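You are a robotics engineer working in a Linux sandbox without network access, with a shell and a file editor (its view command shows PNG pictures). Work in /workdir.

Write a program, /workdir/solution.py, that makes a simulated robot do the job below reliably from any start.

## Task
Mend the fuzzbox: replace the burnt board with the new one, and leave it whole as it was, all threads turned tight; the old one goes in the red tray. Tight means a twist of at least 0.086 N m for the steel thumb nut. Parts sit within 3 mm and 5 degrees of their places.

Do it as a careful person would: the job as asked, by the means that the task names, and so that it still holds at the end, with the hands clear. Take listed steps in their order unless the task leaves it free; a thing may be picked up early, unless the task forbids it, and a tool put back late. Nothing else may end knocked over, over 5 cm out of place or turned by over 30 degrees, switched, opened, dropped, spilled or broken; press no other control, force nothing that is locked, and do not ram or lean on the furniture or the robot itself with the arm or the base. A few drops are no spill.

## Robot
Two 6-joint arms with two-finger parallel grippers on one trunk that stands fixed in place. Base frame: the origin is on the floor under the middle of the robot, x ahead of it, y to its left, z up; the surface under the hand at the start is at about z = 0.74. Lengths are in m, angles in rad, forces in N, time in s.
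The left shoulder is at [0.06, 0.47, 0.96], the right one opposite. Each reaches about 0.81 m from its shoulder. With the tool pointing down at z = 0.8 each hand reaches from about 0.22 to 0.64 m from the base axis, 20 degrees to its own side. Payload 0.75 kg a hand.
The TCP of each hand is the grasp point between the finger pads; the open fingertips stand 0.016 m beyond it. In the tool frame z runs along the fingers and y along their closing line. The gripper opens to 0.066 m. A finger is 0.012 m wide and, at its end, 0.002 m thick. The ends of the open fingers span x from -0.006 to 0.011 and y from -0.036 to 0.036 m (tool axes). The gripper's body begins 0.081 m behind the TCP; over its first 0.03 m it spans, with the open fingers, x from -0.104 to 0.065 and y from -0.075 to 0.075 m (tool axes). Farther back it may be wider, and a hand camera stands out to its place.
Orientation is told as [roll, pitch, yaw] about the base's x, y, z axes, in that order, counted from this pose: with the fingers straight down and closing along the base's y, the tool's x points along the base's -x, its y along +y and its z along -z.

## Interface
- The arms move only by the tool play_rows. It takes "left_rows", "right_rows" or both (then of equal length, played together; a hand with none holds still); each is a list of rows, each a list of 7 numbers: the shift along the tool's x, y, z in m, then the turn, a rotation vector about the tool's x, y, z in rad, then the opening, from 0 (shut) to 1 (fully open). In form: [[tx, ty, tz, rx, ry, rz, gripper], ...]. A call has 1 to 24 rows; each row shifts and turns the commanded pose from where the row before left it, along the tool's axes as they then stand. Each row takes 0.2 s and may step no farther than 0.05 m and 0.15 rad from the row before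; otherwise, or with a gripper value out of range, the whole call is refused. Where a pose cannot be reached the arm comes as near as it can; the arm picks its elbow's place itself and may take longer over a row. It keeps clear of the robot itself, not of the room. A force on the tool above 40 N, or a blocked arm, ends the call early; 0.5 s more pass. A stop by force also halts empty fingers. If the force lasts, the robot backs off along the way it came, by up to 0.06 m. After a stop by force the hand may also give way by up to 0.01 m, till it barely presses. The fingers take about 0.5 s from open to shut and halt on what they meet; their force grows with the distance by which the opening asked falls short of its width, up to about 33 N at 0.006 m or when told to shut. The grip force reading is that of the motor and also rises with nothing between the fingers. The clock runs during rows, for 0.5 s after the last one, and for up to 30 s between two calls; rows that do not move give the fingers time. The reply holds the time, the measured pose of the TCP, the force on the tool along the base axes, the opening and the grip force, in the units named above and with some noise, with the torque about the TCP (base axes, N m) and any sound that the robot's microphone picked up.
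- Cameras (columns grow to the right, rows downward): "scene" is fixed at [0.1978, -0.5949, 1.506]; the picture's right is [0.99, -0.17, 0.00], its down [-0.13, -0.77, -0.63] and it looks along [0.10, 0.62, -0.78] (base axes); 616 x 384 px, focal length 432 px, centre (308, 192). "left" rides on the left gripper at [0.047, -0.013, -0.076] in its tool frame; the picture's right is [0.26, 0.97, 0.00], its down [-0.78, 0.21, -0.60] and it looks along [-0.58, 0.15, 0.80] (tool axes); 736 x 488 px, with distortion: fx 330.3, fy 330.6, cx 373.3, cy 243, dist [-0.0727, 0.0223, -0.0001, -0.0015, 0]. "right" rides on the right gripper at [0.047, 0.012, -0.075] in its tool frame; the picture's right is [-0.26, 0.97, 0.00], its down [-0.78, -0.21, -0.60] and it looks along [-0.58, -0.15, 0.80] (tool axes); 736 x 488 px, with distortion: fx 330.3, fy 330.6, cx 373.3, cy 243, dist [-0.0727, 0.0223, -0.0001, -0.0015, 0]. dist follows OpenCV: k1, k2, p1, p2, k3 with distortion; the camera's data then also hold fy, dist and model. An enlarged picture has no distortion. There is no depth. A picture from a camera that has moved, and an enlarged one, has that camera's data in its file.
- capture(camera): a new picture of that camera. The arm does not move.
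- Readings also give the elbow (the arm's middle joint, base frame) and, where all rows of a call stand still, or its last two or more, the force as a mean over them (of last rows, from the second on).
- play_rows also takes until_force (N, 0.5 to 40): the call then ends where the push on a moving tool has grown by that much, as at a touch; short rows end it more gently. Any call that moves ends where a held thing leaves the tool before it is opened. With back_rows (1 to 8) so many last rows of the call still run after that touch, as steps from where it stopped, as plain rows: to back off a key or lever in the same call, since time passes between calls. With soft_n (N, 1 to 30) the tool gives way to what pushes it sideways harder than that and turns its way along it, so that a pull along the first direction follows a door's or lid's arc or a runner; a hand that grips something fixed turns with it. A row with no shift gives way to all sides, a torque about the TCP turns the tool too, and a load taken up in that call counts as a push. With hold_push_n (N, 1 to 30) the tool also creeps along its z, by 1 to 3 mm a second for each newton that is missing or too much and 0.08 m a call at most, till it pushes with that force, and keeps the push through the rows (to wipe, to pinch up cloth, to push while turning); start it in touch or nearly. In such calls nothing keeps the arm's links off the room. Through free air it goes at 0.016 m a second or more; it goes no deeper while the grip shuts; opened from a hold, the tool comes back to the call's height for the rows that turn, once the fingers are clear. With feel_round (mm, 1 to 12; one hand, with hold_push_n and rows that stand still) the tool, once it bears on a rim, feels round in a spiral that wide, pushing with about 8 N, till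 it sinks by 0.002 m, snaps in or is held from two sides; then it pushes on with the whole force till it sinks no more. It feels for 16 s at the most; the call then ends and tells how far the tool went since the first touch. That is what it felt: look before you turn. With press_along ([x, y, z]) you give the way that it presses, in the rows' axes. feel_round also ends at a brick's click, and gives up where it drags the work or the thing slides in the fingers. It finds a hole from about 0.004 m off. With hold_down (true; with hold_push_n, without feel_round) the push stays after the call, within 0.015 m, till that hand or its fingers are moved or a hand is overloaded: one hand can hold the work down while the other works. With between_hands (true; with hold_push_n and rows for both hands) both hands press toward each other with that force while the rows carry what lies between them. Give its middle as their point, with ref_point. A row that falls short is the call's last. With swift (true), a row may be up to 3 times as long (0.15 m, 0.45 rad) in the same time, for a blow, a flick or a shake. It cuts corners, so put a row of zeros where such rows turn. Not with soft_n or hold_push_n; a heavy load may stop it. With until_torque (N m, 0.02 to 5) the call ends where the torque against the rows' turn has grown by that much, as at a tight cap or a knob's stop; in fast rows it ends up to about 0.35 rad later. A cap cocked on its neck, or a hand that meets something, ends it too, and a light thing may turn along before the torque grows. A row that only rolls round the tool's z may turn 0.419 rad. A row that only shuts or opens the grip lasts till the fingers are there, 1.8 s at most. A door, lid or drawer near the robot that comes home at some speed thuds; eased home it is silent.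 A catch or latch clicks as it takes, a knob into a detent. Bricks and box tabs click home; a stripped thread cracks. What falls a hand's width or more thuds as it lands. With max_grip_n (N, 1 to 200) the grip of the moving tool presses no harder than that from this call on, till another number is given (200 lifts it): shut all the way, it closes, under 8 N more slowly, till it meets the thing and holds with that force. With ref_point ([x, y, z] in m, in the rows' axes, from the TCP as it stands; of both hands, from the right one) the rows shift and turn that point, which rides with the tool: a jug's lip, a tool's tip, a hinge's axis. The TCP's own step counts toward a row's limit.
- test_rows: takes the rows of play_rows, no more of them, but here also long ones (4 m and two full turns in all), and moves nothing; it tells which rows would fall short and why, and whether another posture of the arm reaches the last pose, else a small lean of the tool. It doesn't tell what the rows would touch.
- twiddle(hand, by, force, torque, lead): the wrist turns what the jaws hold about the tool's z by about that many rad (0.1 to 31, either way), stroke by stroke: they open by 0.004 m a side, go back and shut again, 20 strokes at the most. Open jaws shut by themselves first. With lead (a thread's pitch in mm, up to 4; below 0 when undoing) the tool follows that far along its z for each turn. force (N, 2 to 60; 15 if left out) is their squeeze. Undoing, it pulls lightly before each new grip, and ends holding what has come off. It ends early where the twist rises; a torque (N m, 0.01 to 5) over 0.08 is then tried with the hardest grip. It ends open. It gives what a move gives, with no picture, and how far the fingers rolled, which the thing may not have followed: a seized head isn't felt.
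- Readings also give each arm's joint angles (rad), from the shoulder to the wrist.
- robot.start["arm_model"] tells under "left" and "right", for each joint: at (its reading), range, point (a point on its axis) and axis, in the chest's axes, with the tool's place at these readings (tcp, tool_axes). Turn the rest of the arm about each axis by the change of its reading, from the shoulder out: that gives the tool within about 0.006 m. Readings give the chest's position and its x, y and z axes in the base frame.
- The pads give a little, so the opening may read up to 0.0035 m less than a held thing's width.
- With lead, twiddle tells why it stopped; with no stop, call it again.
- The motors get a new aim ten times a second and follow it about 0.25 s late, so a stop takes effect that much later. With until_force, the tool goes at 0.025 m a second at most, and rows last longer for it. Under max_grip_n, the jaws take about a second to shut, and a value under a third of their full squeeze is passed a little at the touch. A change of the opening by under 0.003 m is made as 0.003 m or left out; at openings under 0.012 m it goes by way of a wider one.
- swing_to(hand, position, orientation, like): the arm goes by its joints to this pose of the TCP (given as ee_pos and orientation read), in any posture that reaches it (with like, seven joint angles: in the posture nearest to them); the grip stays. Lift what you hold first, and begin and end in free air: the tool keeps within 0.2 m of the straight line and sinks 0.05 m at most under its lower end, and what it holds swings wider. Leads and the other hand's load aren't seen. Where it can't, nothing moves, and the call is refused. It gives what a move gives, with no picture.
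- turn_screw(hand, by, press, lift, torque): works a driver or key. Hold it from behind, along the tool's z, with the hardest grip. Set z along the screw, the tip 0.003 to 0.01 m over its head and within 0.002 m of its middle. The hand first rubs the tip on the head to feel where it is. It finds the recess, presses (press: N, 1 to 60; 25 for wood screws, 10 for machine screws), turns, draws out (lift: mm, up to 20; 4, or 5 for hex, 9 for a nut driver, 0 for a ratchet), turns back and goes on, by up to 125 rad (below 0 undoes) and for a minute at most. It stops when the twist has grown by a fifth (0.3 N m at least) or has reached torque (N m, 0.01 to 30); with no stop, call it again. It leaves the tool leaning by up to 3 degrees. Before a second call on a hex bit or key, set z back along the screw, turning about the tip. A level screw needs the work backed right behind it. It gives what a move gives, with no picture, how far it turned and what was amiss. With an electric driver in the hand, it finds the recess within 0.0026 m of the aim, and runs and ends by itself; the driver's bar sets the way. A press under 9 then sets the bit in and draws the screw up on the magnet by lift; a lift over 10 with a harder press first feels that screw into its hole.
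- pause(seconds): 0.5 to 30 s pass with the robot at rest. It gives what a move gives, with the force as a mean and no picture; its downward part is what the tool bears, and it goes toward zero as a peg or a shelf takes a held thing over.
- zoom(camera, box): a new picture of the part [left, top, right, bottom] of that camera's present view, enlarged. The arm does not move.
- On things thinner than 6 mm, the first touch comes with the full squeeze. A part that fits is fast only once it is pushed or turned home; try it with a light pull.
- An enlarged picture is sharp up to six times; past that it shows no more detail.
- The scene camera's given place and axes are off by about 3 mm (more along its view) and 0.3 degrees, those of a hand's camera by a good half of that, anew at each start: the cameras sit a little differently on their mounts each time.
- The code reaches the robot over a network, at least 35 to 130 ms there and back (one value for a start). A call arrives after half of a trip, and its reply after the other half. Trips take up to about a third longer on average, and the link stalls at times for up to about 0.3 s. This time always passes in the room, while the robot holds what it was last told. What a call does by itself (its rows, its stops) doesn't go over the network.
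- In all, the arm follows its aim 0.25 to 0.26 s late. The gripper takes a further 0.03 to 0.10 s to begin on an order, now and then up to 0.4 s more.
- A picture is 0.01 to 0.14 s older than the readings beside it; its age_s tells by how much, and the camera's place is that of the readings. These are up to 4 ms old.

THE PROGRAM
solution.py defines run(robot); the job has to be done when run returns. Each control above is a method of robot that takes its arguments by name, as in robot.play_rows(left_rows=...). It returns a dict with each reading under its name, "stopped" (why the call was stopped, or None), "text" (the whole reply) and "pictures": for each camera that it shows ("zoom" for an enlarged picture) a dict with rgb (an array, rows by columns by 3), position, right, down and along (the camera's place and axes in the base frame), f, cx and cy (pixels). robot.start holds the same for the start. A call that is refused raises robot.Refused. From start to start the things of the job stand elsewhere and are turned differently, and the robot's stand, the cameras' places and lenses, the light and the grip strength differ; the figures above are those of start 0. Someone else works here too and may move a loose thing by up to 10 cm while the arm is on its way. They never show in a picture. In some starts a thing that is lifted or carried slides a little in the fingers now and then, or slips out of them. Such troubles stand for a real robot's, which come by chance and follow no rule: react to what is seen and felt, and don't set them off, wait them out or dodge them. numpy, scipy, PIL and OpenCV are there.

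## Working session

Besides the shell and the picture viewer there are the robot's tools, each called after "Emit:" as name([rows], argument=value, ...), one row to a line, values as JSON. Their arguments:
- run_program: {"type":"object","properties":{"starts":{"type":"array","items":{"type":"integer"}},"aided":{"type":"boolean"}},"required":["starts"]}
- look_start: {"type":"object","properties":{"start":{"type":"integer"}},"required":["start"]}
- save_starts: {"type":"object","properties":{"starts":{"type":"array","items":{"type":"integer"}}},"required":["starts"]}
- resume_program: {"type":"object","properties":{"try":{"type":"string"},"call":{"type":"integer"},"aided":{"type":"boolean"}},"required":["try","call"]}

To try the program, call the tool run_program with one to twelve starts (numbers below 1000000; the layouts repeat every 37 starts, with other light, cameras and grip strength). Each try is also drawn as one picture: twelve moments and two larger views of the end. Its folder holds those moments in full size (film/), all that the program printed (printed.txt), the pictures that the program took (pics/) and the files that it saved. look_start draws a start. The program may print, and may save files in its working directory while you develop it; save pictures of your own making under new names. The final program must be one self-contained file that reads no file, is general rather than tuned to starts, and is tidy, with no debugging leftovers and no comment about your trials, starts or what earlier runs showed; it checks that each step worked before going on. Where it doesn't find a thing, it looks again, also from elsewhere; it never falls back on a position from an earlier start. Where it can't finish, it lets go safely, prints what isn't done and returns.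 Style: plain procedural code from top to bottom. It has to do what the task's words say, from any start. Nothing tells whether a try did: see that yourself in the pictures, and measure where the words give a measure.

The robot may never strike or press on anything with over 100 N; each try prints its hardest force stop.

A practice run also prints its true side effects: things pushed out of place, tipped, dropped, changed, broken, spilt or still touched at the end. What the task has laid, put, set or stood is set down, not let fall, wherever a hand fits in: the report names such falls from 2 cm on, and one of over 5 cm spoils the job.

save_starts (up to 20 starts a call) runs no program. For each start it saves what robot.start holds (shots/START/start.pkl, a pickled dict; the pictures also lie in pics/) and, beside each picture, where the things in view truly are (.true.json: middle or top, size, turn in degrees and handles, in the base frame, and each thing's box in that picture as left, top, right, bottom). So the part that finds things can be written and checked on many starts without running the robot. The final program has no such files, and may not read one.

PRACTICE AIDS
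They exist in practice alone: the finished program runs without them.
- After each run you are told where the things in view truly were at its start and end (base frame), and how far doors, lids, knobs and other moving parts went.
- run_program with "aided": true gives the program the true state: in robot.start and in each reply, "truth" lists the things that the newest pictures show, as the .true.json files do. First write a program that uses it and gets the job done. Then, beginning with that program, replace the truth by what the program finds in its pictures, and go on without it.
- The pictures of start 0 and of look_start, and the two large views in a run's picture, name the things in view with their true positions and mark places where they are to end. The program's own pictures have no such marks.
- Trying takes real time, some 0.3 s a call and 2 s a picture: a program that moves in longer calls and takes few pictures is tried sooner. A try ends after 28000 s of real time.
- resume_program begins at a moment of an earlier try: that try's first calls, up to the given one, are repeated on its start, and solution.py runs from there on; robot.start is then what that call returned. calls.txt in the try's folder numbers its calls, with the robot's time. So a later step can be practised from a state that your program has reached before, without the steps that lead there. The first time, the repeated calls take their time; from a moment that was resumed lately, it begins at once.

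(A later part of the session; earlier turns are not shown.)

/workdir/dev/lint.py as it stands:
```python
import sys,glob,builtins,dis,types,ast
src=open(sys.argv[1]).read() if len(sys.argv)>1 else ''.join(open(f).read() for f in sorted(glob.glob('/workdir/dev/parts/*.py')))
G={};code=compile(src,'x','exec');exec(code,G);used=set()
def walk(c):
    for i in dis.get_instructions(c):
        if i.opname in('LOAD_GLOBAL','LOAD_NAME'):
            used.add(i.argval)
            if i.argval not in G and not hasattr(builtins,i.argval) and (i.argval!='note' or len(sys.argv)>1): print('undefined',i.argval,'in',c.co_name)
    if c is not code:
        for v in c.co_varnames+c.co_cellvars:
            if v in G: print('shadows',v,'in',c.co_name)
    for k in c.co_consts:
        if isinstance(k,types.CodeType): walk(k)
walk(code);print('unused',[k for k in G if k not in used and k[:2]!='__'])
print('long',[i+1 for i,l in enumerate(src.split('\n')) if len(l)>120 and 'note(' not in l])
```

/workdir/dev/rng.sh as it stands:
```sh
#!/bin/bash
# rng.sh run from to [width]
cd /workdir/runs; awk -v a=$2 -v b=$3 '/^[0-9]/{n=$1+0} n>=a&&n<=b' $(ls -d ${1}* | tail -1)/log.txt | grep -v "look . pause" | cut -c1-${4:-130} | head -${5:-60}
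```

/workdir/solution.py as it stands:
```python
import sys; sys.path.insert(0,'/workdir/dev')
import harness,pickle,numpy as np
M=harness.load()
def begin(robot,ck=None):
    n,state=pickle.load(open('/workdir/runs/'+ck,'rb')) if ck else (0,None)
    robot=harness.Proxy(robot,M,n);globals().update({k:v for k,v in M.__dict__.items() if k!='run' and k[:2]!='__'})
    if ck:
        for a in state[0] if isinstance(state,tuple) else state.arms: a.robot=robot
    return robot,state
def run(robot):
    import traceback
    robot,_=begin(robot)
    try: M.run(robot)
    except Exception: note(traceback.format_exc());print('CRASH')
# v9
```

Emit:
run_program(starts=[148,149,150,151,152,153,154,155,156,157,158,159])

```text
start 148: the program ran to its end; ended at 1509 s after 1010 calls; force stops 0; side effects: none; picture: runs/054_start148/film.png
truly, at the start (base frame, m): fuzzbox case middle [0.316, 0.018, 0.769], turned -62.0 degrees; fuzzbox cover middle [0.316, 0.018, 0.793], turned -62.0 degrees; new board middle [0.266, 0.316, 0.756], turned -118.0 degrees; steel thumb nut middle [0.276, 0.061, 0.789], turned -62.0 degrees; steel thumb nut middle [0.331, -0.039, 0.789], turned -62.0 degrees; cream pedal knob middle [0.338, 0.057, 0.793], turned -62.0 degrees; cream pedal knob middle [0.361, 0.015, 0.793], turned -62.0 degrees; red tray top [0.332, -0.265, 0.744], turned -101.0 degrees; blue spares tray middle [0.266, 0.316, 0.746], turned -118.0 degrees; red tray middle [0.332, -0.265, 0.752], turned -101.0 degrees; fuzzbox leaflet middle [0.611, 0.033, 0.873], turned -82.0 degrees; red patch lead middle [0.642, 0.38, 0.748]
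truly, at the end (base frame, m): fuzzbox case middle [0.313, 0.019, 0.769], turned -62.0 degrees; fuzzbox cover middle [0.312, 0.02, 0.793], turned -62.0 degrees; steel thumb nut middle [0.274, 0.063, 0.789], turned 93.0 degrees; steel thumb nut middle [0.327, -0.037, 0.789], turned 113.0 degrees; cream pedal knob middle [0.335, 0.058, 0.793], turned -53.0 degrees; cream pedal knob middle [0.358, 0.016, 0.793], turned -65.0 degrees; burnt board middle [0.332, -0.266, 0.756], turned -101.0 degrees; red tray top [0.332, -0.265, 0.744], turned -101.0 degrees; blue spares tray middle [0.265, 0.316, 0.746], turned -118.0 degrees; red tray middle [0.332, -0.265, 0.752], turned -101.0 degrees; yellow plug middle [0.621, -0.416, 0.751], turned 0.0 degrees; red patch lead middle [0.642, 0.38, 0.748]; yellow patch lead middle [0.641, -0.31, 0.748]; yellow plug middle [0.661, -0.416, 0.751], turned 0.0 degrees
The fuzzbox is mended.

start 149: the program ran to its end; ended at 1507 s after 1006 calls; force stops 0; side effects: none; picture: runs/054_start149/film.png
truly, at the start (base frame, m): fuzzbox case middle [0.339, -0.075, 0.769], turned -105.0 degrees; fuzzbox cover middle [0.339, -0.075, 0.793], turned -105.0 degrees; new board middle [0.336, 0.152, 0.756], turned -120.0 degrees; steel thumb nut middle [0.34, -0.016, 0.789], turned -105.0 degrees; steel thumb nut middle [0.311, -0.126, 0.789], turned -105.0 degrees; cream pedal knob middle [0.382, -0.061, 0.793], turned -105.0 degrees; cream pedal knob middle [0.37, -0.107, 0.793], turned -105.0 degrees; red tray top [0.323, -0.362, 0.744], turned -94.0 degrees; blue spares tray middle [0.336, 0.152, 0.746], turned -120.0 degrees; red tray middle [0.323, -0.362, 0.752], turned -94.0 degrees; fuzzbox leaflet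 middle [0.614, -0.066, 0.873], turned -84.0 degrees; yellow patch lead middle [0.641, -0.41, 0.748]
truly, at the end (base frame, m): fuzzbox case middle [0.334, -0.076, 0.769], turned -103.0 degrees; fuzzbox cover middle [0.334, -0.077, 0.793], turned -103.0 degrees; steel thumb nut middle [0.333, -0.018, 0.789], turned 35.0 degrees; steel thumb nut middle [0.307, -0.129, 0.789], turned 61.0 degrees; cream pedal knob middle [0.376, -0.062, 0.793], turned -96.0 degrees; cream pedal knob middle [0.365, -0.108, 0.793], turned -105.0 degrees; burnt board middle [0.324, -0.362, 0.756], turned 176.0 degrees; red tray top [0.324, -0.362, 0.744], turned -94.0 degrees; red tray middle [0.324, -0.362, 0.752], turned -94.0 degrees; blue spares tray middle [0.336, 0.152, 0.746], turned -120.0 degrees; yellow patch lead middle [0.641, -0.41, 0.748]; yellow plug middle [0.621, -0.516, 0.751], turned 0.0 degrees; red patch lead middle [0.642, 0.28, 0.748]
The fuzzbox is mended.

start 150: the program ran to its end; ended at 1623 s after 1049 calls; force stops 0; side effects: none; picture: runs/054_start150/film.png
truly, at the start (base frame, m): fuzzbox case middle [0.444, -0.02, 0.769], turned -105.0 degrees; fuzzbox cover middle [0.444, -0.02, 0.793], turned -105.0 degrees; new board middle [0.367, 0.285, 0.756], turned -127.0 degrees; steel thumb nut middle [0.445, 0.038, 0.789], turned -105.0 degrees; steel thumb nut middle [0.416, -0.072, 0.789], turned -105.0 degrees; cream pedal knob middle [0.487, -0.007, 0.793], turned -105.0 degrees; cream pedal knob middle [0.475, -0.053, 0.793], turned -105.0 degrees; red tray top [0.493, -0.293, 0.744], turned -116.0 degrees; blue spares tray middle [0.367, 0.285, 0.746], turned -127.0 degrees; red tray middle [0.493, -0.293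, 0.752], turned -116.0 degrees; fuzzbox leaflet middle [0.692, -0.023, 0.873], turned -91.0 degrees
truly, at the end (base frame, m): fuzzbox case middle [0.438, -0.019, 0.769], turned -105.0 degrees; fuzzbox cover middle [0.439, -0.02, 0.793], turned -105.0 degrees; steel thumb nut middle [0.439, 0.04, 0.789], turned 83.0 degrees; cream pedal knob middle [0.481, -0.006, 0.793], turned -108.0 degrees; cream pedal knob middle [0.469, -0.052, 0.793], turned -107.0 degrees; burnt board middle [0.493, -0.294, 0.756], turned -116.0 degrees; red tray top [0.493, -0.293, 0.744], turned -116.0 degrees; blue spares tray middle [0.367, 0.284, 0.746], turned -127.0 degrees; red tray middle [0.493, -0.293, 0.752], turned -116.0 degrees
The fuzzbox is mended.

start 151: the program ran to its end; ended at 1509 s after 976 calls; force stops 0; side effects: none; picture: runs/054_start151/film.png
truly, at the start (base frame, m): fuzzbox case middle [0.367, 0.068, 0.769], turned -103.0 degrees; fuzzbox cover middle [0.367, 0.068, 0.793], turned -103.0 degrees; new board middle [0.383, 0.364, 0.756], turned -109.0 degrees; steel thumb nut middle [0.366, 0.126, 0.789], turned -103.0 degrees; steel thumb nut middle [0.34, 0.015, 0.789], turned -103.0 degrees; cream pedal knob middle [0.409, 0.082, 0.793], turned -103.0 degrees; cream pedal knob middle [0.398, 0.036, 0.793], turned -103.0 degrees; red tray top [0.326, -0.175, 0.744], turned -59.0 degrees; red tray middle [0.326, -0.175, 0.752], turned -59.0 degrees; blue spares tray middle [0.383, 0.364, 0.746], turned -109.0 degrees; fuzzbox leaflet middle [0.647, 0.099, 0.873], turned -94.0 degrees
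truly, at the end (base frame, m): fuzzbox case middle [0.363, 0.069, 0.769], turned -103.0 degrees; fuzzbox cover middle [0.363, 0.068, 0.793], turned -103.0 degrees; steel thumb nut middle [0.361, 0.128, 0.789], turned 76.0 degrees; steel thumb nut middle [0.336, 0.016, 0.789], turned 64.0 degrees; cream pedal knob middle [0.405, 0.084, 0.793], turned -104.0 degrees; cream pedal knob middle [0.394, 0.037, 0.793], turned -91.0 degrees; burnt board middle [0.325, -0.177, 0.756], turned -150.0 degrees; red tray top [0.326, -0.175, 0.744], turned -59.0 degrees; blue spares tray middle [0.383, 0.364, 0.746], turned -109.0 degrees; red tray middle [0.326, -0.175, 0.752], turned -59.0 degrees; yellow plug middle [0.671, -0.366, 0.751], turned 0.0 degrees
The fuzzbox is mended.

start 152: the program ran to its end; ended at 1530 s after 969 calls; force stops 0; side effects: none; picture: runs/054_start152/film.png
truly, at the start (base frame, m): fuzzbox case middle [0.355, 0.114, 0.769], turned -72.0 degrees; fuzzbox cover middle [0.355, 0.114, 0.793], turned -72.0 degrees; new board middle [0.402, 0.413, 0.756], turned -66.0 degrees; steel thumb nut middle [0.324, 0.164, 0.789], turned -72.0 degrees; steel thumb nut middle [0.36, 0.055, 0.789], turned -72.0 degrees; cream pedal knob middle [0.384, 0.149, 0.793], turned -72.0 degrees; cream pedal knob middle [0.399, 0.103, 0.793], turned -72.0 degrees; red tray top [0.39, -0.202, 0.744], turned -91.0 degrees; red tray middle [0.39, -0.202, 0.752], turned -91.0 degrees; fuzzbox leaflet middle [0.618, 0.123, 0.873], turned -94.0 degrees; blue spares tray middle [0.402, 0.413, 0.746], turned -66.0 degrees; yellow patch lead middle [0.641, -0.21, 0.748]
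truly, at the end (base frame, m): fuzzbox case middle [0.353, 0.115, 0.769], turned -72.0 degrees; fuzzbox cover middle [0.353, 0.115, 0.793], turned -72.0 degrees; steel thumb nut middle [0.322, 0.165, 0.789], turned 124.0 degrees; steel thumb nut middle [0.358, 0.056, 0.789], turned 129.0 degrees; cream pedal knob middle [0.382, 0.15, 0.793], turned -65.0 degrees; cream pedal knob middle [0.397, 0.104, 0.793], turned -69.0 degrees; burnt board middle [0.391, -0.202, 0.756], turned 179.0 degrees; red tray top [0.39, -0.202, 0.744], turned -91.0 degrees; blue spares tray middle [0.402, 0.414, 0.746], turned -66.0 degrees; red tray middle [0.39, -0.202, 0.752], turned -91.0 degrees; yellow plug middle [0.621, -0.316, 0.751], turned 0.0 degrees; red patch lead middle [0.642, 0.48, 0.748]; fuzzbox leaflet middle [0.618, 0.123, 0.873], turned -94.0 degrees; yellow plug middle [0.661, -0.316, 0.751], turned 0.0 degrees; yellow patch lead middle [0.641, -0.21, 0.748]; red plug middle [0.621, 0.586, 0.751], turned 0.0 degrees
The fuzzbox is mended.

start 153: the program ran to its end; ended at 1465 s after 961 calls; force stops 0; side effects: none; picture: runs/054_start153/film.png
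truly, at the start (base frame, m): fuzzbox case middle [0.42, -0.045, 0.769], turned -90.0 degrees; fuzzbox cover middle [0.42, -0.045, 0.793], turned -90.0 degrees; new board middle [0.327, 0.264, 0.756], turned -101.0 degrees; steel thumb nut middle [0.406, 0.012, 0.789], turned -90.0 degrees; steel thumb nut middle [0.406, -0.102, 0.789], turned -90.0 degrees; cream pedal knob middle [0.458, -0.021, 0.793], turned -90.0 degrees; cream pedal knob middle [0.458, -0.069, 0.793], turned -90.0 degrees; red tray top [0.375, -0.353, 0.744], turned -87.0 degrees; red tray middle [0.375, -0.353, 0.752], turned -87.0 degrees; blue spares tray middle [0.327, 0.264, 0.746], turned -101.0 degrees; fuzzbox leaflet middle [0.662, -0.01, 0.873], turned -92.0 degrees
truly, at the end (base frame, m): fuzzbox case middle [0.417, -0.047, 0.769], turned -89.0 degrees; fuzzbox cover middle [0.418, -0.047, 0.793], turned -90.0 degrees; steel thumb nut middle [0.403, 0.01, 0.789], turned 69.0 degrees; steel thumb nut middle [0.404, -0.104, 0.789], turned 102.0 degrees; cream pedal knob middle [0.455, -0.023, 0.793], turned -84.0 degrees; cream pedal knob middle [0.456, -0.071, 0.793], turned -94.0 degrees; burnt board middle [0.377, -0.353, 0.756], turned -177.0 degrees; red tray top [0.375, -0.353, 0.744], turned -87.0 degrees; red tray middle [0.375, -0.353, 0.752], turned -87.0 degrees; blue spares tray middle [0.327, 0.264, 0.746], turned -101.0 degrees; yellow plug middle [0.671, -0.466, 0.751], turned 0.0 degrees
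The fuzzbox is mended.

start 154: the program ran to its end; ended at 1631 s after 1002 calls; force stops 0; side effects: none; picture: runs/054_start154/film.png
truly, at the start (base frame, m): fuzzbox case middle [0.471, -0.04, 0.769], turned -73.0 degrees; fuzzbox cover middle [0.471, -0.04, 0.793], turned -73.0 degrees; new board middle [0.388, 0.227, 0.756], turned -104.0 degrees; steel thumb nut middle [0.441, 0.011, 0.789], turned -73.0 degrees; steel thumb nut middle [0.474, -0.098, 0.789], turned -73.0 degrees; cream pedal knob middle [0.5, -0.006, 0.793], turned -73.0 degrees; cream pedal knob middle [0.514, -0.052, 0.793], turned -73.0 degrees; red tray top [0.392, -0.266, 0.744], turned -96.0 degrees; red tray middle [0.392, -0.266, 0.752], turned -96.0 degrees; blue spares tray middle [0.388, 0.227, 0.746], turned -104.0 degrees; fuzzbox leaflet middle [0.684, -0.02, 0.873], turned -90.0 degrees
truly, at the end (base frame, m): fuzzbox case middle [0.465, -0.04, 0.769], turned -73.0 degrees; fuzzbox cover middle [0.464, -0.04, 0.793], turned -73.0 degrees; steel thumb nut middle [0.435, 0.011, 0.789], turned 86.0 degrees; steel thumb nut middle [0.468, -0.099, 0.789], turned 106.0 degrees; cream pedal knob middle [0.494, -0.006, 0.793], turned -66.0 degrees; cream pedal knob middle [0.508, -0.052, 0.793], turned -78.0 degrees; burnt board middle [0.392, -0.265, 0.756], turned 173.0 degrees; red tray top [0.392, -0.266, 0.744], turned -96.0 degrees; red tray middle [0.392, -0.266, 0.752], turned -96.0 degrees; blue spares tray middle [0.388, 0.227, 0.746], turned -104.0 degrees
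The fuzzbox is mended.

start 155: the program ran to its end; ended at 1642 s after 1054 calls; force stops 0; side effects: none; picture: runs/054_start155/film.png
truly, at the start (base frame, m): fuzzbox case middle [0.432, 0.033, 0.769], turned -120.0 degrees; fuzzbox cover middle [0.432, 0.033, 0.793], turned -120.0 degrees; new board middle [0.419, 0.271, 0.756], turned -74.0 degrees; steel thumb nut middle [0.448, 0.089, 0.789], turned -120.0 degrees; steel thumb nut middle [0.391, -0.01, 0.789], turned -120.0 degrees; cream pedal knob middle [0.477, 0.035, 0.793], turned -120.0 degrees; cream pedal knob middle [0.453, -0.007, 0.793], turned -120.0 degrees; red tray top [0.476, -0.246, 0.744], turned -73.0 degrees; blue spares tray middle [0.419, 0.271, 0.746], turned -74.0 degrees; red tray middle [0.476, -0.246, 0.752], turned -73.0 degrees; fuzzbox leaflet middle [0.687, 0.049, 0.873], turned -91.0 degrees
truly, at the end (base frame, m): fuzzbox case middle [0.43, 0.033, 0.769], turned -121.0 degrees; fuzzbox cover middle [0.43, 0.034, 0.793], turned -121.0 degrees; steel thumb nut middle [0.447, 0.09, 0.789], turned 65.0 degrees; steel thumb nut middle [0.389, -0.009, 0.789], turned 48.0 degrees; cream pedal knob middle [0.475, 0.035, 0.793], turned -123.0 degrees; cream pedal knob middle [0.45, -0.007, 0.793], turned -124.0 degrees; burnt board middle [0.478, -0.247, 0.756], turned -163.0 degrees; red tray top [0.476, -0.246, 0.744], turned -73.0 degrees; blue spares tray middle [0.419, 0.271, 0.746], turned -74.0 degrees; red tray middle [0.476, -0.246, 0.752], turned -73.0 degrees
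The fuzzbox is mended.

start 156: the program ran to its end; ended at 1444 s after 942 calls; force stops 0; side effects: none; picture: runs/054_start156/film.png
truly, at the start (base frame, m): fuzzbox case middle [0.41, 0.042, 0.769], turned -94.0 degrees; fuzzbox cover middle [0.41, 0.042, 0.793], turned -94.0 degrees; new board middle [0.49, 0.33, 0.756], turned -61.0 degrees; steel thumb nut middle [0.4, 0.1, 0.789], turned -94.0 degrees; steel thumb nut middle [0.391, -0.014, 0.789], turned -94.0 degrees; cream pedal knob middle [0.449, 0.063, 0.793], turned -94.0 degrees; cream pedal knob middle [0.446, 0.015, 0.793], turned -94.0 degrees; red tray top [0.503, -0.265, 0.744], turned -81.0 degrees; blue spares tray middle [0.49, 0.33, 0.746], turned -61.0 degrees; red tray middle [0.503, -0.265, 0.752], turned -81.0 degrees; fuzzbox leaflet middle [0.721, 0.031, 0.873], turned -99.0 degrees
truly, at the end (base frame, m): fuzzbox case middle [0.405, 0.044, 0.769], turned -95.0 degrees; fuzzbox cover middle [0.405, 0.045, 0.793], turned -96.0 degrees; steel thumb nut middle [0.397, 0.102, 0.789], turned 84.0 degrees; steel thumb nut middle [0.386, -0.011, 0.789], turned 90.0 degrees; cream pedal knob middle [0.445, 0.064, 0.793], turned -85.0 degrees; cream pedal knob middle [0.441, 0.017, 0.793], turned -86.0 degrees; burnt board middle [0.502, -0.266, 0.756], turned -171.0 degrees; red tray top [0.503, -0.265, 0.744], turned -81.0 degrees; blue spares tray middle [0.49, 0.33, 0.746], turned -61.0 degrees; red tray middle [0.503, -0.265, 0.752], turned -81.0 degrees
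The fuzzbox is mended.

start 157: the program ran to its end; ended at 1494 s after 999 calls; force stops 0; side effects: none; picture: runs/054_start157/film.png
truly, at the start (base frame, m): fuzzbox case middle [0.326, 0.006, 0.769], turned -75.0 degrees; fuzzbox cover middle [0.326, 0.006, 0.793], turned -75.0 degrees; new board middle [0.278, 0.297, 0.756], turned -106.0 degrees; steel thumb nut middle [0.298, 0.057, 0.789], turned -75.0 degrees; steel thumb nut middle [0.327, -0.053, 0.789], turned -75.0 degrees; cream pedal knob middle [0.357, 0.039, 0.793], turned -75.0 degrees; cream pedal knob middle [0.369, -0.008, 0.793], turned -75.0 degrees; red tray top [0.34, -0.292, 0.744], turned -68.0 degrees; fuzzbox leaflet middle [0.584, 0.034, 0.873], turned -90.0 degrees; blue spares tray middle [0.278, 0.297, 0.746], turned -106.0 degrees; red tray middle [0.34, -0.292, 0.752], turned -68.0 degrees; red patch lead middle [0.642, 0.38, 0.748]; yellow patch lead middle [0.641, -0.31, 0.748]; yellow plug middle [0.621, -0.416, 0.751], turned 0.0 degrees
truly, at the end (base frame, m): fuzzbox case middle [0.324, 0.009, 0.769], turned -75.0 degrees; fuzzbox cover middle [0.324, 0.009, 0.793], turned -75.0 degrees; steel thumb nut middle [0.295, 0.06, 0.789], turned 81.0 degrees; steel thumb nut middle [0.326, -0.05, 0.789], turned 107.0 degrees; cream pedal knob middle [0.354, 0.042, 0.793], turned -71.0 degrees; cream pedal knob middle [0.367, -0.004, 0.793], turned -77.0 degrees; burnt board middle [0.34, -0.294, 0.756], turned -158.0 degrees; red tray top [0.34, -0.292, 0.744], turned -68.0 degrees; red tray middle [0.34, -0.292, 0.752], turned -68.0 degrees; blue spares tray middle [0.278, 0.297, 0.746], turned -106.0 degrees; yellow plug middle [0.621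, -0.416, 0.751], turned 0.0 degrees; red plug middle [0.621, 0.486, 0.751], turned 0.0 degrees; red patch lead middle [0.642, 0.38, 0.748]; yellow patch lead middle [0.641, -0.31, 0.748]; yellow plug middle [0.661, -0.416, 0.751], turned 0.0 degrees; red plug middle [0.661, 0.486, 0.751], turned 0.0 degrees
The fuzzbox is mended.

start 158: the program ran to its end; ended at 1442 s after 941 calls; force stops 0; side effects: none; picture: runs/054_start158/film.png
truly, at the start (base frame, m): fuzzbox case middle [0.384, -0.001, 0.769], turned -97.0 degrees; fuzzbox cover middle [0.384, -0.001, 0.793], turned -97.0 degrees; new board middle [0.311, 0.288, 0.756], turned -122.0 degrees; steel thumb nut middle [0.378, 0.057, 0.789], turned -97.0 degrees; steel thumb nut middle [0.363, -0.056, 0.789], turned -97.0 degrees; cream pedal knob middle [0.425, 0.018, 0.793], turned -97.0 degrees; cream pedal knob middle [0.419, -0.029, 0.793], turned -97.0 degrees; red tray top [0.266, -0.239, 0.744], turned -81.0 degrees; blue spares tray middle [0.311, 0.288, 0.746], turned -122.0 degrees; red tray middle [0.266, -0.239, 0.752], turned -81.0 degrees; fuzzbox leaflet middle [0.614, 0.04, 0.873], turned -99.0 degrees; red patch lead middle [0.642, 0.38, 0.748]
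truly, at the end (base frame, m): fuzzbox case middle [0.379, 0.005, 0.769], turned -95.0 degrees; fuzzbox cover middle [0.379, 0.005, 0.793], turned -95.0 degrees; steel thumb nut middle [0.36, -0.05, 0.789], turned 73.0 degrees; cream pedal knob middle [0.419, 0.026, 0.793], turned -85.0 degrees; cream pedal knob middle [0.415, -0.022, 0.793], turned -98.0 degrees; burnt board middle [0.266, -0.239, 0.756], turned -172.0 degrees; red tray top [0.266, -0.239, 0.744], turned -81.0 degrees; blue spares tray middle [0.311, 0.288, 0.746], turned -122.0 degrees; red tray middle [0.266, -0.239, 0.752], turned -81.0 degrees; yellow plug middle [0.621, -0.416, 0.751], turned 0.0 degrees; red plug middle [0.621, 0.486, 0.751], turned 0.0 degrees; yellow patch lead middle [0.641, -0.31, 0.748]; red patch lead middle [0.642, 0.38, 0.748]; yellow plug middle [0.661, -0.416, 0.751], turned 0.0 degrees; red plug middle [0.661, 0.486, 0.751], turned 0.0 degrees; black cable mat middle [0.68, -0.335, 0.742], turned -90.0 degrees
The fuzzbox is mended.

start 159: the program ran to its end; ended at 1475 s after 989 calls; force stops 0; side effects: none; picture: runs/054_start159/film.png
truly, at the start (base frame, m): fuzzbox case middle [0.346, 0.042, 0.769], turned -67.0 degrees; fuzzbox cover middle [0.346, 0.042, 0.793], turned -67.0 degrees; new board middle [0.386, 0.328, 0.756], turned -67.0 degrees; steel thumb nut middle [0.31, 0.089, 0.789], turned -67.0 degrees; steel thumb nut middle [0.355, -0.015, 0.789], turned -67.0 degrees; cream pedal knob middle [0.371, 0.079, 0.793], turned -67.0 degrees; cream pedal knob middle [0.39, 0.035, 0.793], turned -67.0 degrees; red tray top [0.273, -0.167, 0.744], turned -104.0 degrees; red tray middle [0.273, -0.167, 0.752],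 turned -104.0 degrees; blue spares tray middle [0.386, 0.328, 0.746], turned -67.0 degrees; fuzzbox leaflet middle [0.621, 0.096, 0.873], turned -92.0 degrees; yellow patch lead middle [0.641, -0.26, 0.748]; yellow plug middle [0.621, -0.366, 0.751], turned 0.0 degrees; black cable mat middle [0.68, -0.285, 0.742], turned -90.0 degrees; green patch lead middle [0.719, -0.26, 0.748]; yellow plug middle [0.661, -0.366, 0.751], turned 0.0 degrees
truly, at the end (base frame, m): fuzzbox case middle [0.343, 0.045, 0.769], turned -69.0 degrees; fuzzbox cover middle [0.344, 0.045, 0.793], turned -69.0 degrees; steel thumb nut middle [0.31, 0.093, 0.789], turned 113.0 degrees; steel thumb nut middle [0.351, -0.014, 0.789], turned 101.0 degrees; cream pedal knob middle [0.37, 0.081, 0.793], turned -59.0 degrees; cream pedal knob middle [0.387, 0.036, 0.793], turned -60.0 degrees; burnt board middle [0.274, -0.166, 0.756], turned -104.0 degrees; red tray top [0.273, -0.167, 0.744], turned -104.0 degrees; blue spares tray middle [0.386, 0.328, 0.746], turned -68.0 degrees; red tray middle [0.273, -0.167, 0.752], turned -104.0 degrees; yellow plug middle [0.621, -0.366, 0.751], turned 0.0 degrees; red patch lead middle [0.642, 0.43, 0.748]; yellow plug middle [0.661, -0.366, 0.751], turned 0.0 degrees; yellow patch lead middle [0.641, -0.26, 0.748]; red plug middle [0.621, 0.536, 0.751], turned 0.0 degrees; black cable mat middle [0.68, -0.285, 0.742], turned -90.0 degrees
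The fuzzbox is mended.
```

```bash
cd /workdir/dev; cat > tq.py <<'E'
import glob,re,sys,numpy as np
R=[]
for f in sorted(sum([glob.glob('/workdir/runs/%s*/log.txt'%p) for p in sys.argv[1:]],[])):
    L=open(f).read()
    for m in re.finditer(r"wind_back (.) .* Tz (\S+) .*\n\d+ \S+ screw . until_torque=0.172 .* Tz (\S+) .*row (\d+).*\nstop \S+ \S+ (\S+) (\S+)\n\d+ \S+ screw .* Tz (\S+) .*\n\d+ \S+ let_go .* Tz (\S+) .*\n\d+ \S+ let_go .* Tz (\S+)",L):
        R.append((f.split('/')[3][9:],m[1],*map(float,m.groups()[1:])))
A=np.array([r[2:] for r in R]);print(len(R))
for k,n in enumerate(['Tz before','Tz after stop','row','rise rad','turned','Tz last push','Tz relax','Tz open']): print(n,np.percentile(A[:,k],[0,5,50,95,100]).round(2))
for r in sorted(R,key=lambda r:r[7])[:6]: print(r)
E
python3 tq.py 050 051 054; ./rng.sh 051_start141 740 800 130 200 | grep "=====\|screw\|^stop"
```

```text
70
Tz before [-0.19 -0.09  0.01  0.09  0.19]
Tz after stop [-0.3  -0.29 -0.11 -0.01  0.03]
row [ 3.   3.  11.  22.1 24. ]
rise rad [-3.44 -2.75 -2.19 -1.66 -1.42]
turned [-0.67 -0.58 -0.03  0.49  0.65]
Tz last push [0.27 0.3  0.37 0.49 0.51]
Tz relax [-0.32 -0.21 -0.14  0.04  0.1 ]
Tz open [-0.17 -0.13 -0.09  0.03  0.13]
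('131', 'r', 0.01, -0.3, 10.0, -2.416423716311906, 0.22687369915768302, 0.27, -0.24, -0.03)
('129', 'r', -0.08, -0.24, 21.0, -2.669381868722508, 0.5620875936415589, 0.28, -0.17, -0.17)
('156', 'l', -0.02, -0.24, 17.0, -2.1272456267357094, -0.43375701367979913, 0.28, -0.19, -0.06)
('129', 'l', -0.1, -0.28, 8.0, -1.9923947824373645, -0.1694902548399698, 0.3, -0.2, -0.09)
('130', 'r', 0.03, 0.03, 11.0, -2.1816695357172464, 0.2688177634066442, 0.3, 0.1, -0.1)
('143', 'l', -0.04, -0.06, 23.0, -2.8792543200217953, -0.6297910046736457, 0.3, -0.09, -0.11)
===== 13 put_on the right nut
===== 14 tighten the right nut
```

```bash
cd /workdir/dev && cat build.sh && ./build.sh && wc -l /workdir/solution.py && diff -rq parts parts_v9; sed -n 1,420p /workdir/solution.py
```

```text
#!/bin/bash
cd /workdir; cat dev/parts/*.py | grep -v "note(" > ${1:-solution.py}; python3 dev/lint.py ${1:-solution.py}; wc -l ${1:-solution.py}
unused ['run']
long []
1536 solution.py
1536 /workdir/solution.py
"""Mend the fuzzbox: take it apart, swap the board and put it together again.

Poses are 4 x 4 matrices in the base frame. A thing's shape is a list of convex
solids, whose outlines are fitted to the edges in the hand cameras' pictures.
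"""
from itertools import product
from types import SimpleNamespace

import cv2
import numpy as np
from numpy.linalg import inv, norm
from scipy.optimize import differential_evolution, least_squares
from scipy.spatial.transform import Rotation

X, Y, Z = np.eye(3)
DOWN = np.diag([-1.0, 1.0, -1.0])  # tool axes with the fingers straight down
JOINTS = [0, 1, 3, 4, 5, 6]
STICTION = np.array([0.0045, 0.013, 0.007, 0.002, 0.003, 0.005])  # rad that a joint trails its command
STIFFNESS = np.array([80.0, 245.0, 215.0, 58.0, 92.0, 40.0])  # N m for each rad that it is held back
REACH = 0.565  # shoulder to wrist, with the elbow still well bent
WRIST = 0.2  # wrist to TCP
TIP = 0.016  # TCP to fingertips
PINCH = np.array([0.002, 0, 0.010])  # where the pads take hold, in tool axes
NEAREST = 0.28  # least x at which a hand gets down to the table beside the robot's stand
SPAN = 0.066  # full opening
TABLE = 0.74
DECK = TABLE + 0.043  # top face of the cover on the closed box
THREAD = 0.0046  # how far a nut rises before it is free
LEAD = 0.0008 / (2 * np.pi)  # and how far for each rad
TIGHT = 0.086  # twist at which a nut counts as tight
STROKE = 5.5  # turn of the wrist for each grip on a nut
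TRAVEL = 0.865  # height of an empty hand between places


# ---------------------------------------------------------------- geometry

def turn(vector):
    return cv2.Rodrigues(np.asarray(vector, float))[0]


def turn_vector(matrix):
    return Rotation.from_matrix(matrix[:3, :3]).as_rotvec()


def frame(place=(0, 0, 0), axes=None):
    pose = np.eye(4)
    pose[:3, 3] = place
    if axes is not None:
        pose[:3, :3] = axes
    return pose


def level(place, yaw=0.0):
    return frame(place, turn(yaw * Z))


def yaw_of(pose):
    return np.arctan2(pose[1, 0], pose[0, 0])


def wrap(angle):
    return (angle + np.pi) % (2 * np.pi) - np.pi


def nearest_angle(angles, wanted):
    return min(angles, key=lambda angle: abs(wrap(angle - wanted)))


def carry(pose, points):
    return np.asarray(points, float) @ pose[:3, :3].T + pose[:3, 3]


def difference(pose, other):
    """Shift and turn vector that lead from other to pose."""
    return np.r_[pose[:3, 3] - other[:3, 3], turn_vector(pose @ inv(other))]


def nudge(pose, change):
    return frame(pose[:3, 3] + change[:3], turn(change[3:]) @ pose[:3, :3])


def raised(pose, height):
    return frame(height * Z) @ pose


def prism(plan, *heights):
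    return np.array([[x, y, z] for z in heights for x, y in plan])


def circle(radius, x=0.0, y=0.0):
    return [(x + radius * np.cos(a), y + radius * np.sin(a)) for a in np.arange(32) * np.pi / 16]


def oblong(length, width, radius=0.0, x=0.0, y=0.0):
    arc = np.linspace(0, np.pi / 2, 4 if radius else 1)
    return [(x + i * (length / 2 - radius * (1 - np.cos(a))), y + j * (width / 2 - radius * (1 - np.sin(a))))
            for i in (-1, 1) for j in (-1, 1) for a in arc]


def require(condition, trouble):
    if not condition:
        raise RuntimeError(trouble)


# ---------------------------------------------------------------- shapes
# A shape lists its solids from front to back, each as (points, cue, traits...). The cue tells how the
# logarithms of red, green and blue step up across the outline, going in; a solid without one only hides
# what follows. Of a "top" solid only the upper edge counts, and what follows a "hollow" one lies inside it.

CUES = {"pink": (1, -2, 1), "green": (-1, 2, -1), "warm": (1.5, 0, -1.5), "red": (1.5, -1.5, 0),
        "pale": (-2, 1, 1.5), "dark": (-0.4, -0.4, -0.4), "sooty": (-2.5, 2, 0), "black": (-1.5, 0.3, 0.3),
        "any": (0, 0, 0)}

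# The box's frame lies in the middle of the cover's top face, y toward the knobs.
STUDS = [(-0.057, -0.014), (0.057, -0.014)]
SHAFTS = [(-0.024, 0.038), (0.024, 0.038)]
SWITCH = (0.0, -0.030)
FLATS = 0.06 + np.arange(12) * np.pi / 6  # yaws at which the pads meet the flats of a knob, and so don't turn it

BUTTON = [(prism(circle(0.0063, *SWITCH), 0.023), "green"), (prism(circle(0.009, *SWITCH), 0, 0.023), None)]
CLOSED = BUTTON + [(np.vstack([prism(oblong(0.145, 0.12), 0), prism(oblong(0.143, 0.118), -0.04)]), "pink", "top")]
COVER = BUTTON + [(prism(oblong(0.145, 0.12), -0.003, 0), "pink")]
PINS = [(prism(circle(0.0035, *at), -0.035, 0.014), None) for at in STUDS + SHAFTS]
FLOOR = prism(oblong(0.1342, 0.1091, 0.003), -0.0352)
CASE = PINS + [(prism(circle(0.0085, *at), -0.035, -0.011), None) for at in SHAFTS] + [
    (prism(oblong(0.1452, 0.12, 0.006), -0.04, -0.0041), "pink", "top", "hollow"), (FLOOR, None, "hollow"),
    (prism(oblong(0.139, 0.1145, 0.003), -0.0025), "green", "hollow"), (FLOOR, "green")]
NUT = [(prism(circle(0.0106), 0.0125), "pale", "hollow"), (prism(circle(0.0028), 0.013), "dark")]
KNOB = [(prism(circle(0.0088), 0.016), "pale"), (prism(circle(0.0097), 0.0006, 0.0147), "any")]
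ON_ITS_SIDE = frame(axes=turn(np.pi / 2 * Y))
LYING_NUT = [(carry(raised(ON_ITS_SIDE, 0.0105), prism(circle(0.0108)[12:21], -0.0048, 0.0048)), "pale")]
LYING_KNOB = [(carry(raised(ON_ITS_SIDE, 0.0095), prism(circle(0.0097), -0.0075, 0.0075)), "pale")]
UPTURNED_NUT = [(prism(circle(0.0106), 0.0095), "pale", "hollow"), (prism(circle(0.0028), 0.013), "dark")]
UPTURNED_KNOB = [(prism(circle(0.0095), 0.0158), "pale", "hollow"), (prism(circle(0.003), 0.016), "dark")]
FITTED_NUT = [(prism(circle(0.0106), 0.0125), "green"), (prism(circle(0.011), 0, 0.013), None)]
STUD_TIP = [(np.vstack([prism(circle(0.0018), 0.0125), prism(circle(0.0023), 0, 0.01)]), "green")]
SHAFT_TIP = [(prism(circle(0.002), 0.0147), "green")]
FITTED_KNOB = [(prism(circle(0.0097), 0.0006, 0.0147), "green")]
TRAY = [(prism(oblong(0.14, 0.11, 0.0075), 0.003, 0.0225), "warm", "top")]

HANDLE = prism(oblong(0.0196, 0.0156), 0.0096, 0.0242)
PLATE = prism(oblong(0.0759, 0.0459), 0.008, 0.0096)
CAPACITORS = [(prism(circle(0.004, 0.028, y), 0.0096, 0.018), None) for y in (-0.012, 0.012)]
RESISTORS = [(prism(oblong(0.009, 0.003, 0.001, -0.028, y), 0.0116), "red") for y in (-0.015, -0.005, 0.005, 0.015)]
NEW_BOARD = [(HANDLE, "warm")] + CAPACITORS + RESISTORS + [(PLATE, "green")]
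BURNT_BOARD = [(HANDLE, None)] + CAPACITORS + [(PLATE, "black")]
BURNT_BOARD_ON_RED = BURNT_BOARD[:-1] + [(PLATE, "sooty")]

# One finger with a margin, as two solids; y counts from its pad.
FINGER = [np.array([(0.009, -0.001, 0.019), (-0.0035, -0.001, 0.019), (0.009, 0.003, 0.019), (-0.014, -0.001, -0.06),
                    (0.025, -0.001, -0.06), (0.025, 0.036, -0.06), (-0.014, 0.036, -0.06)]),
          np.array([(0.021, 0.014, -0.028), (0.021, 0.03, -0.028), (0.028, 0.05, -0.045), (-0.02, 0.03, -0.03),
                    (-0.02, 0.05, -0.06), (0.028, 0.0, -0.06), (0.028, 0.05, -0.06)])]

# The ends of the two open fingers, exactly.
FINGER_END = np.vstack([prism(oblong(0.0098, 0.0018, 0, 0.0034, 0.0009), 0.0166),
                        prism(oblong(0.0182, 0.0097, 0, 0.0035, 0.00485), -0.0034)])
FINGER_ROOT = prism(oblong(0.0202, 0.0117, 0, 0.0035, 0.00485), -0.02, -0.0024)
FINGERTIPS = [((solid + SPAN / 2 * Y) * [1, side, 1], cue)
              for side in (1, -1) for solid, cue in ((FINGER_ROOT, None), (FINGER_END, "black"))]


def shifted(shape, pose):
    return [(carry(pose, solid), *facts) for solid, *facts in shape]


# ---------------------------------------------------------------- things

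def new_thing(name, shape, size, level_z=TABLE, pinch=(0, 0, 0), **facts):
    """size is the thing's length and width, level_z the height of its frame when it stands on the table."""
    return SimpleNamespace(name=name, shape=shape, size=size, level_z=level_z, round=size[0] == size[1],
                           pinch=np.array(pinch), pose=None, spot=None, fitted=False, lost_by=None, **facts)


def new_part(name, shape, size, seat, pinch, width, depth, fitted_shape=(), pin=(), tumbled=((), ()), **facts):
    """seat is the part's place in the box's frame and depth how far above it the part begins to go in.
    It is gripped at pinch, in its own frame, and the opening then reads width."""
    part = new_thing(name, shape, size, pinch=pinch, seat=frame(seat), width=width, depth=depth, in_hand=None, rise=0.0,
                     fitted_shape=fitted_shape, pin=shifted(pin, frame([*seat[:2], 0])), **facts)
    part.upright_shape, part.lying_shape, part.upturned_shape = shape, *tumbled
    part.fitted = True
    return part


def new_job(robot):
    box = new_thing("the fuzzbox", None, (0.151, 0.12), DECK)
    job = SimpleNamespace(
        robot=robot, box=box, arms=[new_arm(robot, "left", box), new_arm(robot, "right", box)],
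        tray=new_thing("the red tray", TRAY, (0.14, 0.11)),
        knobs=[new_part(f"the {side} knob", KNOB, (0.02, 0.02), (*at, 0.002), (0, 0, 0.009), 0.018, 0.013,
                        FITTED_KNOB, SHAFT_TIP, (LYING_KNOB, UPTURNED_KNOB))
               for side, at in zip(("left", "right"), SHAFTS)],
        nuts=[new_part(f"the {side} nut", NUT, (0.022, 0.022), (*at, 0), (0, 0, 0.0095), 0.02, 0.0084,
                       FITTED_NUT, STUD_TIP, (LYING_NUT, UPTURNED_NUT))
              for side, at in zip(("left", "right"), STUDS)],
        cover=new_part("the cover", COVER, (0.145, 0.12), (0, 0, 0), (*SWITCH, 0.014), 0.012, 0.017,
                       level_z=TABLE + 0.003, colours=[(155, 75, 103), (245, 112, 160)]))
    job.burnt, job.spare = (
        new_part(name, shape, (0.076, 0.046), (0, -0.02, -0.036), (0, 0, 0.019), 0.015, 0.008, colours=colours)
        for name, shape, colours in [("the burnt board", BURNT_BOARD, [(42, 38, 34)]),
                                     ("the new board", NEW_BOARD, [(52, 90, 66), (22, 58, 28)])])
    job.things = [job.box, job.tray, *job.knobs, *job.nuts, job.cover, job.burnt, job.spare]
    job.arms[0].other, job.arms[1].other = job.arms[::-1]
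    set_fitted(job, job.spare, False)
    return job


def set_fitted(job, part, fitted):
    if fitted and not part.fitted:
        part.spot = None
    part.fitted = fitted
    on_top = [solid for small in job.nuts + job.knobs if small.fitted
              for solid in shifted(small.fitted_shape, small.seat)]
    job.box.shape = on_top + CLOSED if job.cover.fitted else CASE


def over_box(job, pose, margin=0.0):
    return (np.abs((inv(job.box.pose) @ pose)[:2, 3]) < np.array(job.cover.size) / 2 + margin).all()


def pose_of(job, thing):
    return job.box.pose @ thing.seat if thing.fitted else thing.pose


# ---------------------------------------------------------------- arms

def new_arm(robot, name, box):
    """Everything known of one arm. fix holds what calibration finds: offsets of
    the six joints, a shift of the base, and a shift and turn of the camera."""
    model, chest = robot.start["arm_model"][name], np.array(robot.start["chest position"])
    axes = np.array(model["axis"])[JOINTS]
    arm = SimpleNamespace(
        robot=robot, box=box, name=name, side=1 if name == "left" else -1, zero=np.array(model["at"])[JOINTS],
        points=np.array(model["point"])[JOINTS] + chest, axes=axes / norm(axes, axis=1)[:, None],
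        tool=frame(model["tcp"] + chest, Rotation.from_matrix(np.transpose(model["tool_axes"])).as_matrix()),
        ends=np.array(model["range"])[JOINTS, 1] - 0.01,
        fix=np.zeros(15), lead=np.zeros(6), sag=np.array([0, -0.014, -0.008, 0, 0, 0]), opening=SPAN,
        tips=np.zeros((0, 3)), bare=0, held=None, lying_low=False, snapped=False, at_rest=False)
    arm.mount = inv(read_pose(arm, robot.start)) @ camera_pose(robot.start["pictures"][name])
    take_readings(arm, robot.start)
    arm.command = chain(arm, arm.angles + arm.sag)[0]
    return arm


def read_pose(arm, reply):
    axes = Rotation.from_euler("xyz", reply[arm.name + "_orientation"]).as_matrix() @ DOWN
    return frame(reply[arm.name + "_ee_pos"], axes)


def camera_pose(picture):
    axes = np.transpose([picture[key] for key in ("right", "down", "along")])
    return frame(picture["position"], Rotation.from_matrix(axes).as_matrix())


def chain(arm, angles):
    """The tool's pose as the robot reckons it at these joint angles, and its Jacobian."""
    pose, points, axes = np.eye(4), [], []
    for point, axis, angle in zip(arm.points, arm.axes, angles - arm.zero):
        points.append(carry(pose, point))
        axes.append(pose[:3, :3] @ axis)
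        spin = turn(axis * angle)
        pose = pose @ frame(point - spin @ point, spin)
    pose = pose @ arm.tool
    return pose, np.hstack([np.cross(axes, pose[:3, 3] - points), axes]).T


def true_pose(arm, angles, fix):
    return frame(fix[6:9]) @ chain(arm, angles + fix[:6])[0]


def true_camera(arm, angles, fix):
    return true_pose(arm, angles, fix) @ nudge(arm.mount, fix[9:])


def angles_at(arm, reading, rough):
    """Joint angles near the rough ones that agree with a pose as it was read."""
    pose, rates = chain(arm, rough)
    weight = np.array([20, 20, 20, 2, 2, 2])
    rates = rates * weight[:, None]
    return rough + np.linalg.solve(rates.T @ rates + np.eye(6), rates.T @ (difference(reading, pose) * weight))


def angles_for(arm, goal, angles):
    """Joint angles that truly put the tool at goal, or as near as the elbow allows."""
    for _ in range(25):
        pose, rates = chain(arm, angles + arm.fix[:6])
        weight = np.array([1, 1, 1, 0.05, 0.05, 0.05])
        miss, rates = difference(goal, frame(arm.fix[6:9]) @ pose) * weight, rates * weight[:, None]
        step = np.linalg.lstsq(rates, miss, rcond=None)[0]
        if angles[2] + step[2] < 0.42:
            bend, column = 0.42 - angles[2], rates[:, 2].copy()
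            rates[:, 2] = 0
            step = np.linalg.lstsq(rates, miss - bend * column, rcond=None)[0]
            step[2] = bend
        angles = angles + step * 0.3 / max(0.3, np.abs(step).max())
        if np.abs(step).max() < 1e-4:
            break
    return angles


def take_readings(arm, reply):
    arm.angles = angles_at(arm, read_pose(arm, reply), np.array(reply[arm.name + "_joint angles"])[JOINTS])
    arm.pose = true_pose(arm, arm.angles, arm.fix)
    arm.width = reply[arm.name + "_gripper_width"]
    arm.snapped |= "snap" in reply["text"]


def play(arm, commands, **options):
    """Send these commanded poses, with more between them where a row would be too long."""
    rows = []
    for command in commands:
        start, way = arm.command, difference(command, arm.command)
        only_rolls = norm(way[:3]) + norm(np.cross(way[3:], start[:3, 2])) < 1e-7
        count = int(max(norm(way[:3]) / 0.048, norm(way[3:]) / (0.41 if only_rolls else 0.145))) + 1
        for share in np.arange(1, count + 1) / count:
            step = inv(arm.command) @ nudge(start, way * share)
            rows.append(np.r_[step[:3, 3], turn_vector(step), arm.opening / SPAN].round(7).tolist())
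            arm.command = nudge(start, way * share)
    arm.at_rest = False
    for first in range(0, len(rows), 24):
        reply = arm.robot.play_rows(**{arm.name + "_rows": rows[first:first + 24]}, **options)
        take_readings(arm, reply)
        if reply["stopped"]:
            for either in (arm, arm.other):
                take_readings(either, reply)
                either.command, either.at_rest = chain(either, either.angles + either.sag)[0], False
            require("torque grew" in reply["text"], f"the {arm.name} hand was stopped: {reply['stopped']}")
            break
        if "out of reach" in reply["text"]:
            arm.command = chain(arm, arm.angles + arm.sag + arm.lead)[0]
            break
    return reply


def line(arm, pose, goal, stride, easing=False):
    """Poses along the straight way to the goal, turning the way round that the wrist can follow."""
    spin = (facing(arm, goal) - facing(arm, pose)) * np.r_[0, 0, 0, Z]
    way = difference(nudge(goal, -spin), pose)
    count = int(max(norm(way[:3]) / stride, norm((way + spin)[3:]) / 0.12)) + 1
    shares = list(np.arange(1, count + 1) / count)
    if easing and norm(way[:3]) > 0.008 * count:
        shares[-1:] = [1 - 0.4 / count, 1 - 0.12 / count, 1]
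    return [nudge(nudge(pose, way * share), spin * share) for share in shares]


def move(arm, *goals, stride=0.03, free=True, **options):
    """Go through the goals in straight lines. Each joint's command runs ahead by its
    friction; in free air, what is missed at the end corrects the following moves."""
    angles, commands = arm.angles, []
    for start, goal in zip((arm.pose, *goals), goals):
        for pose in line(arm, start, goal, stride, goal is goals[-1]):
            following = angles_for(arm, pose, angles)
            arm.lead = np.clip(arm.lead + 2.5 * (following - angles), -STICTION, STICTION)
            angles = following
            commands.append(chain(arm, angles + arm.lead + arm.sag)[0])
    reply = play(arm, commands, **options)
    if free and np.abs(angles - arm.angles).max() < 0.04:
        arm.sag = arm.sag + 0.5 * (angles - arm.angles)
    return reply


def swing(arm, goal):
    """Go to the goal joint by joint, which also leads through a straight wrist and sets the command anew."""
    bearing = heading(arm, carry(goal, -WRIST * Z))
    twist = facing(arm, goal) - bearing
    seeds = [np.array([-arm.side * bearing, 0.3, 1.8, 0, bend, arm.side * twist]) for bend in (1.0, -0.8)]
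    angles = min((angles_for(arm, goal, seed) for seed in seeds), key=lambda found: abs(found[3]))
    path = [chain(arm, between + arm.sag)[0] for between in np.linspace(arm.angles, angles, 25)[1:]]
    orientation = Rotation.from_matrix(path[-1][:3, :3] @ DOWN).as_euler("xyz")
    arm.lead, arm.at_rest = np.zeros(6), False
    try:
        reply = arm.robot.swing_to(hand=arm.name, position=path[-1][:3, 3].tolist(), orientation=orientation.tolist(),
                                   like=np.insert(angles, 2, 0).tolist())
    except arm.robot.Refused:
        play(arm, path)
        return
    take_readings(arm, reply)
    arm.command = chain(arm, arm.angles)[0] if reply["stopped"] else path[-1]
    require(not reply["stopped"], f"the {arm.name} hand was stopped: {reply['stopped']}")


def grip(arm, opening, **options):
    arm.opening = min(opening, SPAN)
    return play(arm, [arm.command], **options)


def roll(arm, angle, pace=0.4, **options):
    """Turn the wrist alone, clockwise as seen from above."""
    angles = np.linspace(0, angle, int(abs(angle) / pace) + 2)[1:]
    return play(arm, [arm.command @ frame(axes=turn(between * Z)) for between in angles], **options)


def bear(arm, angles, force, **options):
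    """Push with this force on what holds the hand at these joint angles."""
    arm.lead = np.zeros(6)
    angles = angles + arm.sag + chain(arm, angles)[1][:3].T @ force / STIFFNESS
    command = chain(arm, np.minimum(angles, arm.ends))[0]
    way = difference(command, arm.command)
    count = int(norm(way[:3]) / 0.006) + 1
    return play(arm, [nudge(arm.command, way * k / count) for k in range(1, count + 1)], **options)


def heading(arm, place):
    """The yaw that points from the shoulder to this place."""
    away = place[:2] - arm.points[1][:2]
    return np.arctan2(away[1], away[0])


def facing(arm, pose):
    """The hand's yaw, counted so that the wrist's roll stays within its range."""
    bearing = heading(arm, carry(pose, -WRIST * Z))
    return bearing + wrap(np.arctan2(-pose[0, 1], pose[1, 1]) - bearing)


def stretch(arm, pose):
    return norm(carry(pose, -WRIST * Z) - arm.points[1] - arm.fix[6:9])


def best_arm(job, *poses):
    """The arm that gets to all of these poses most easily."""
```

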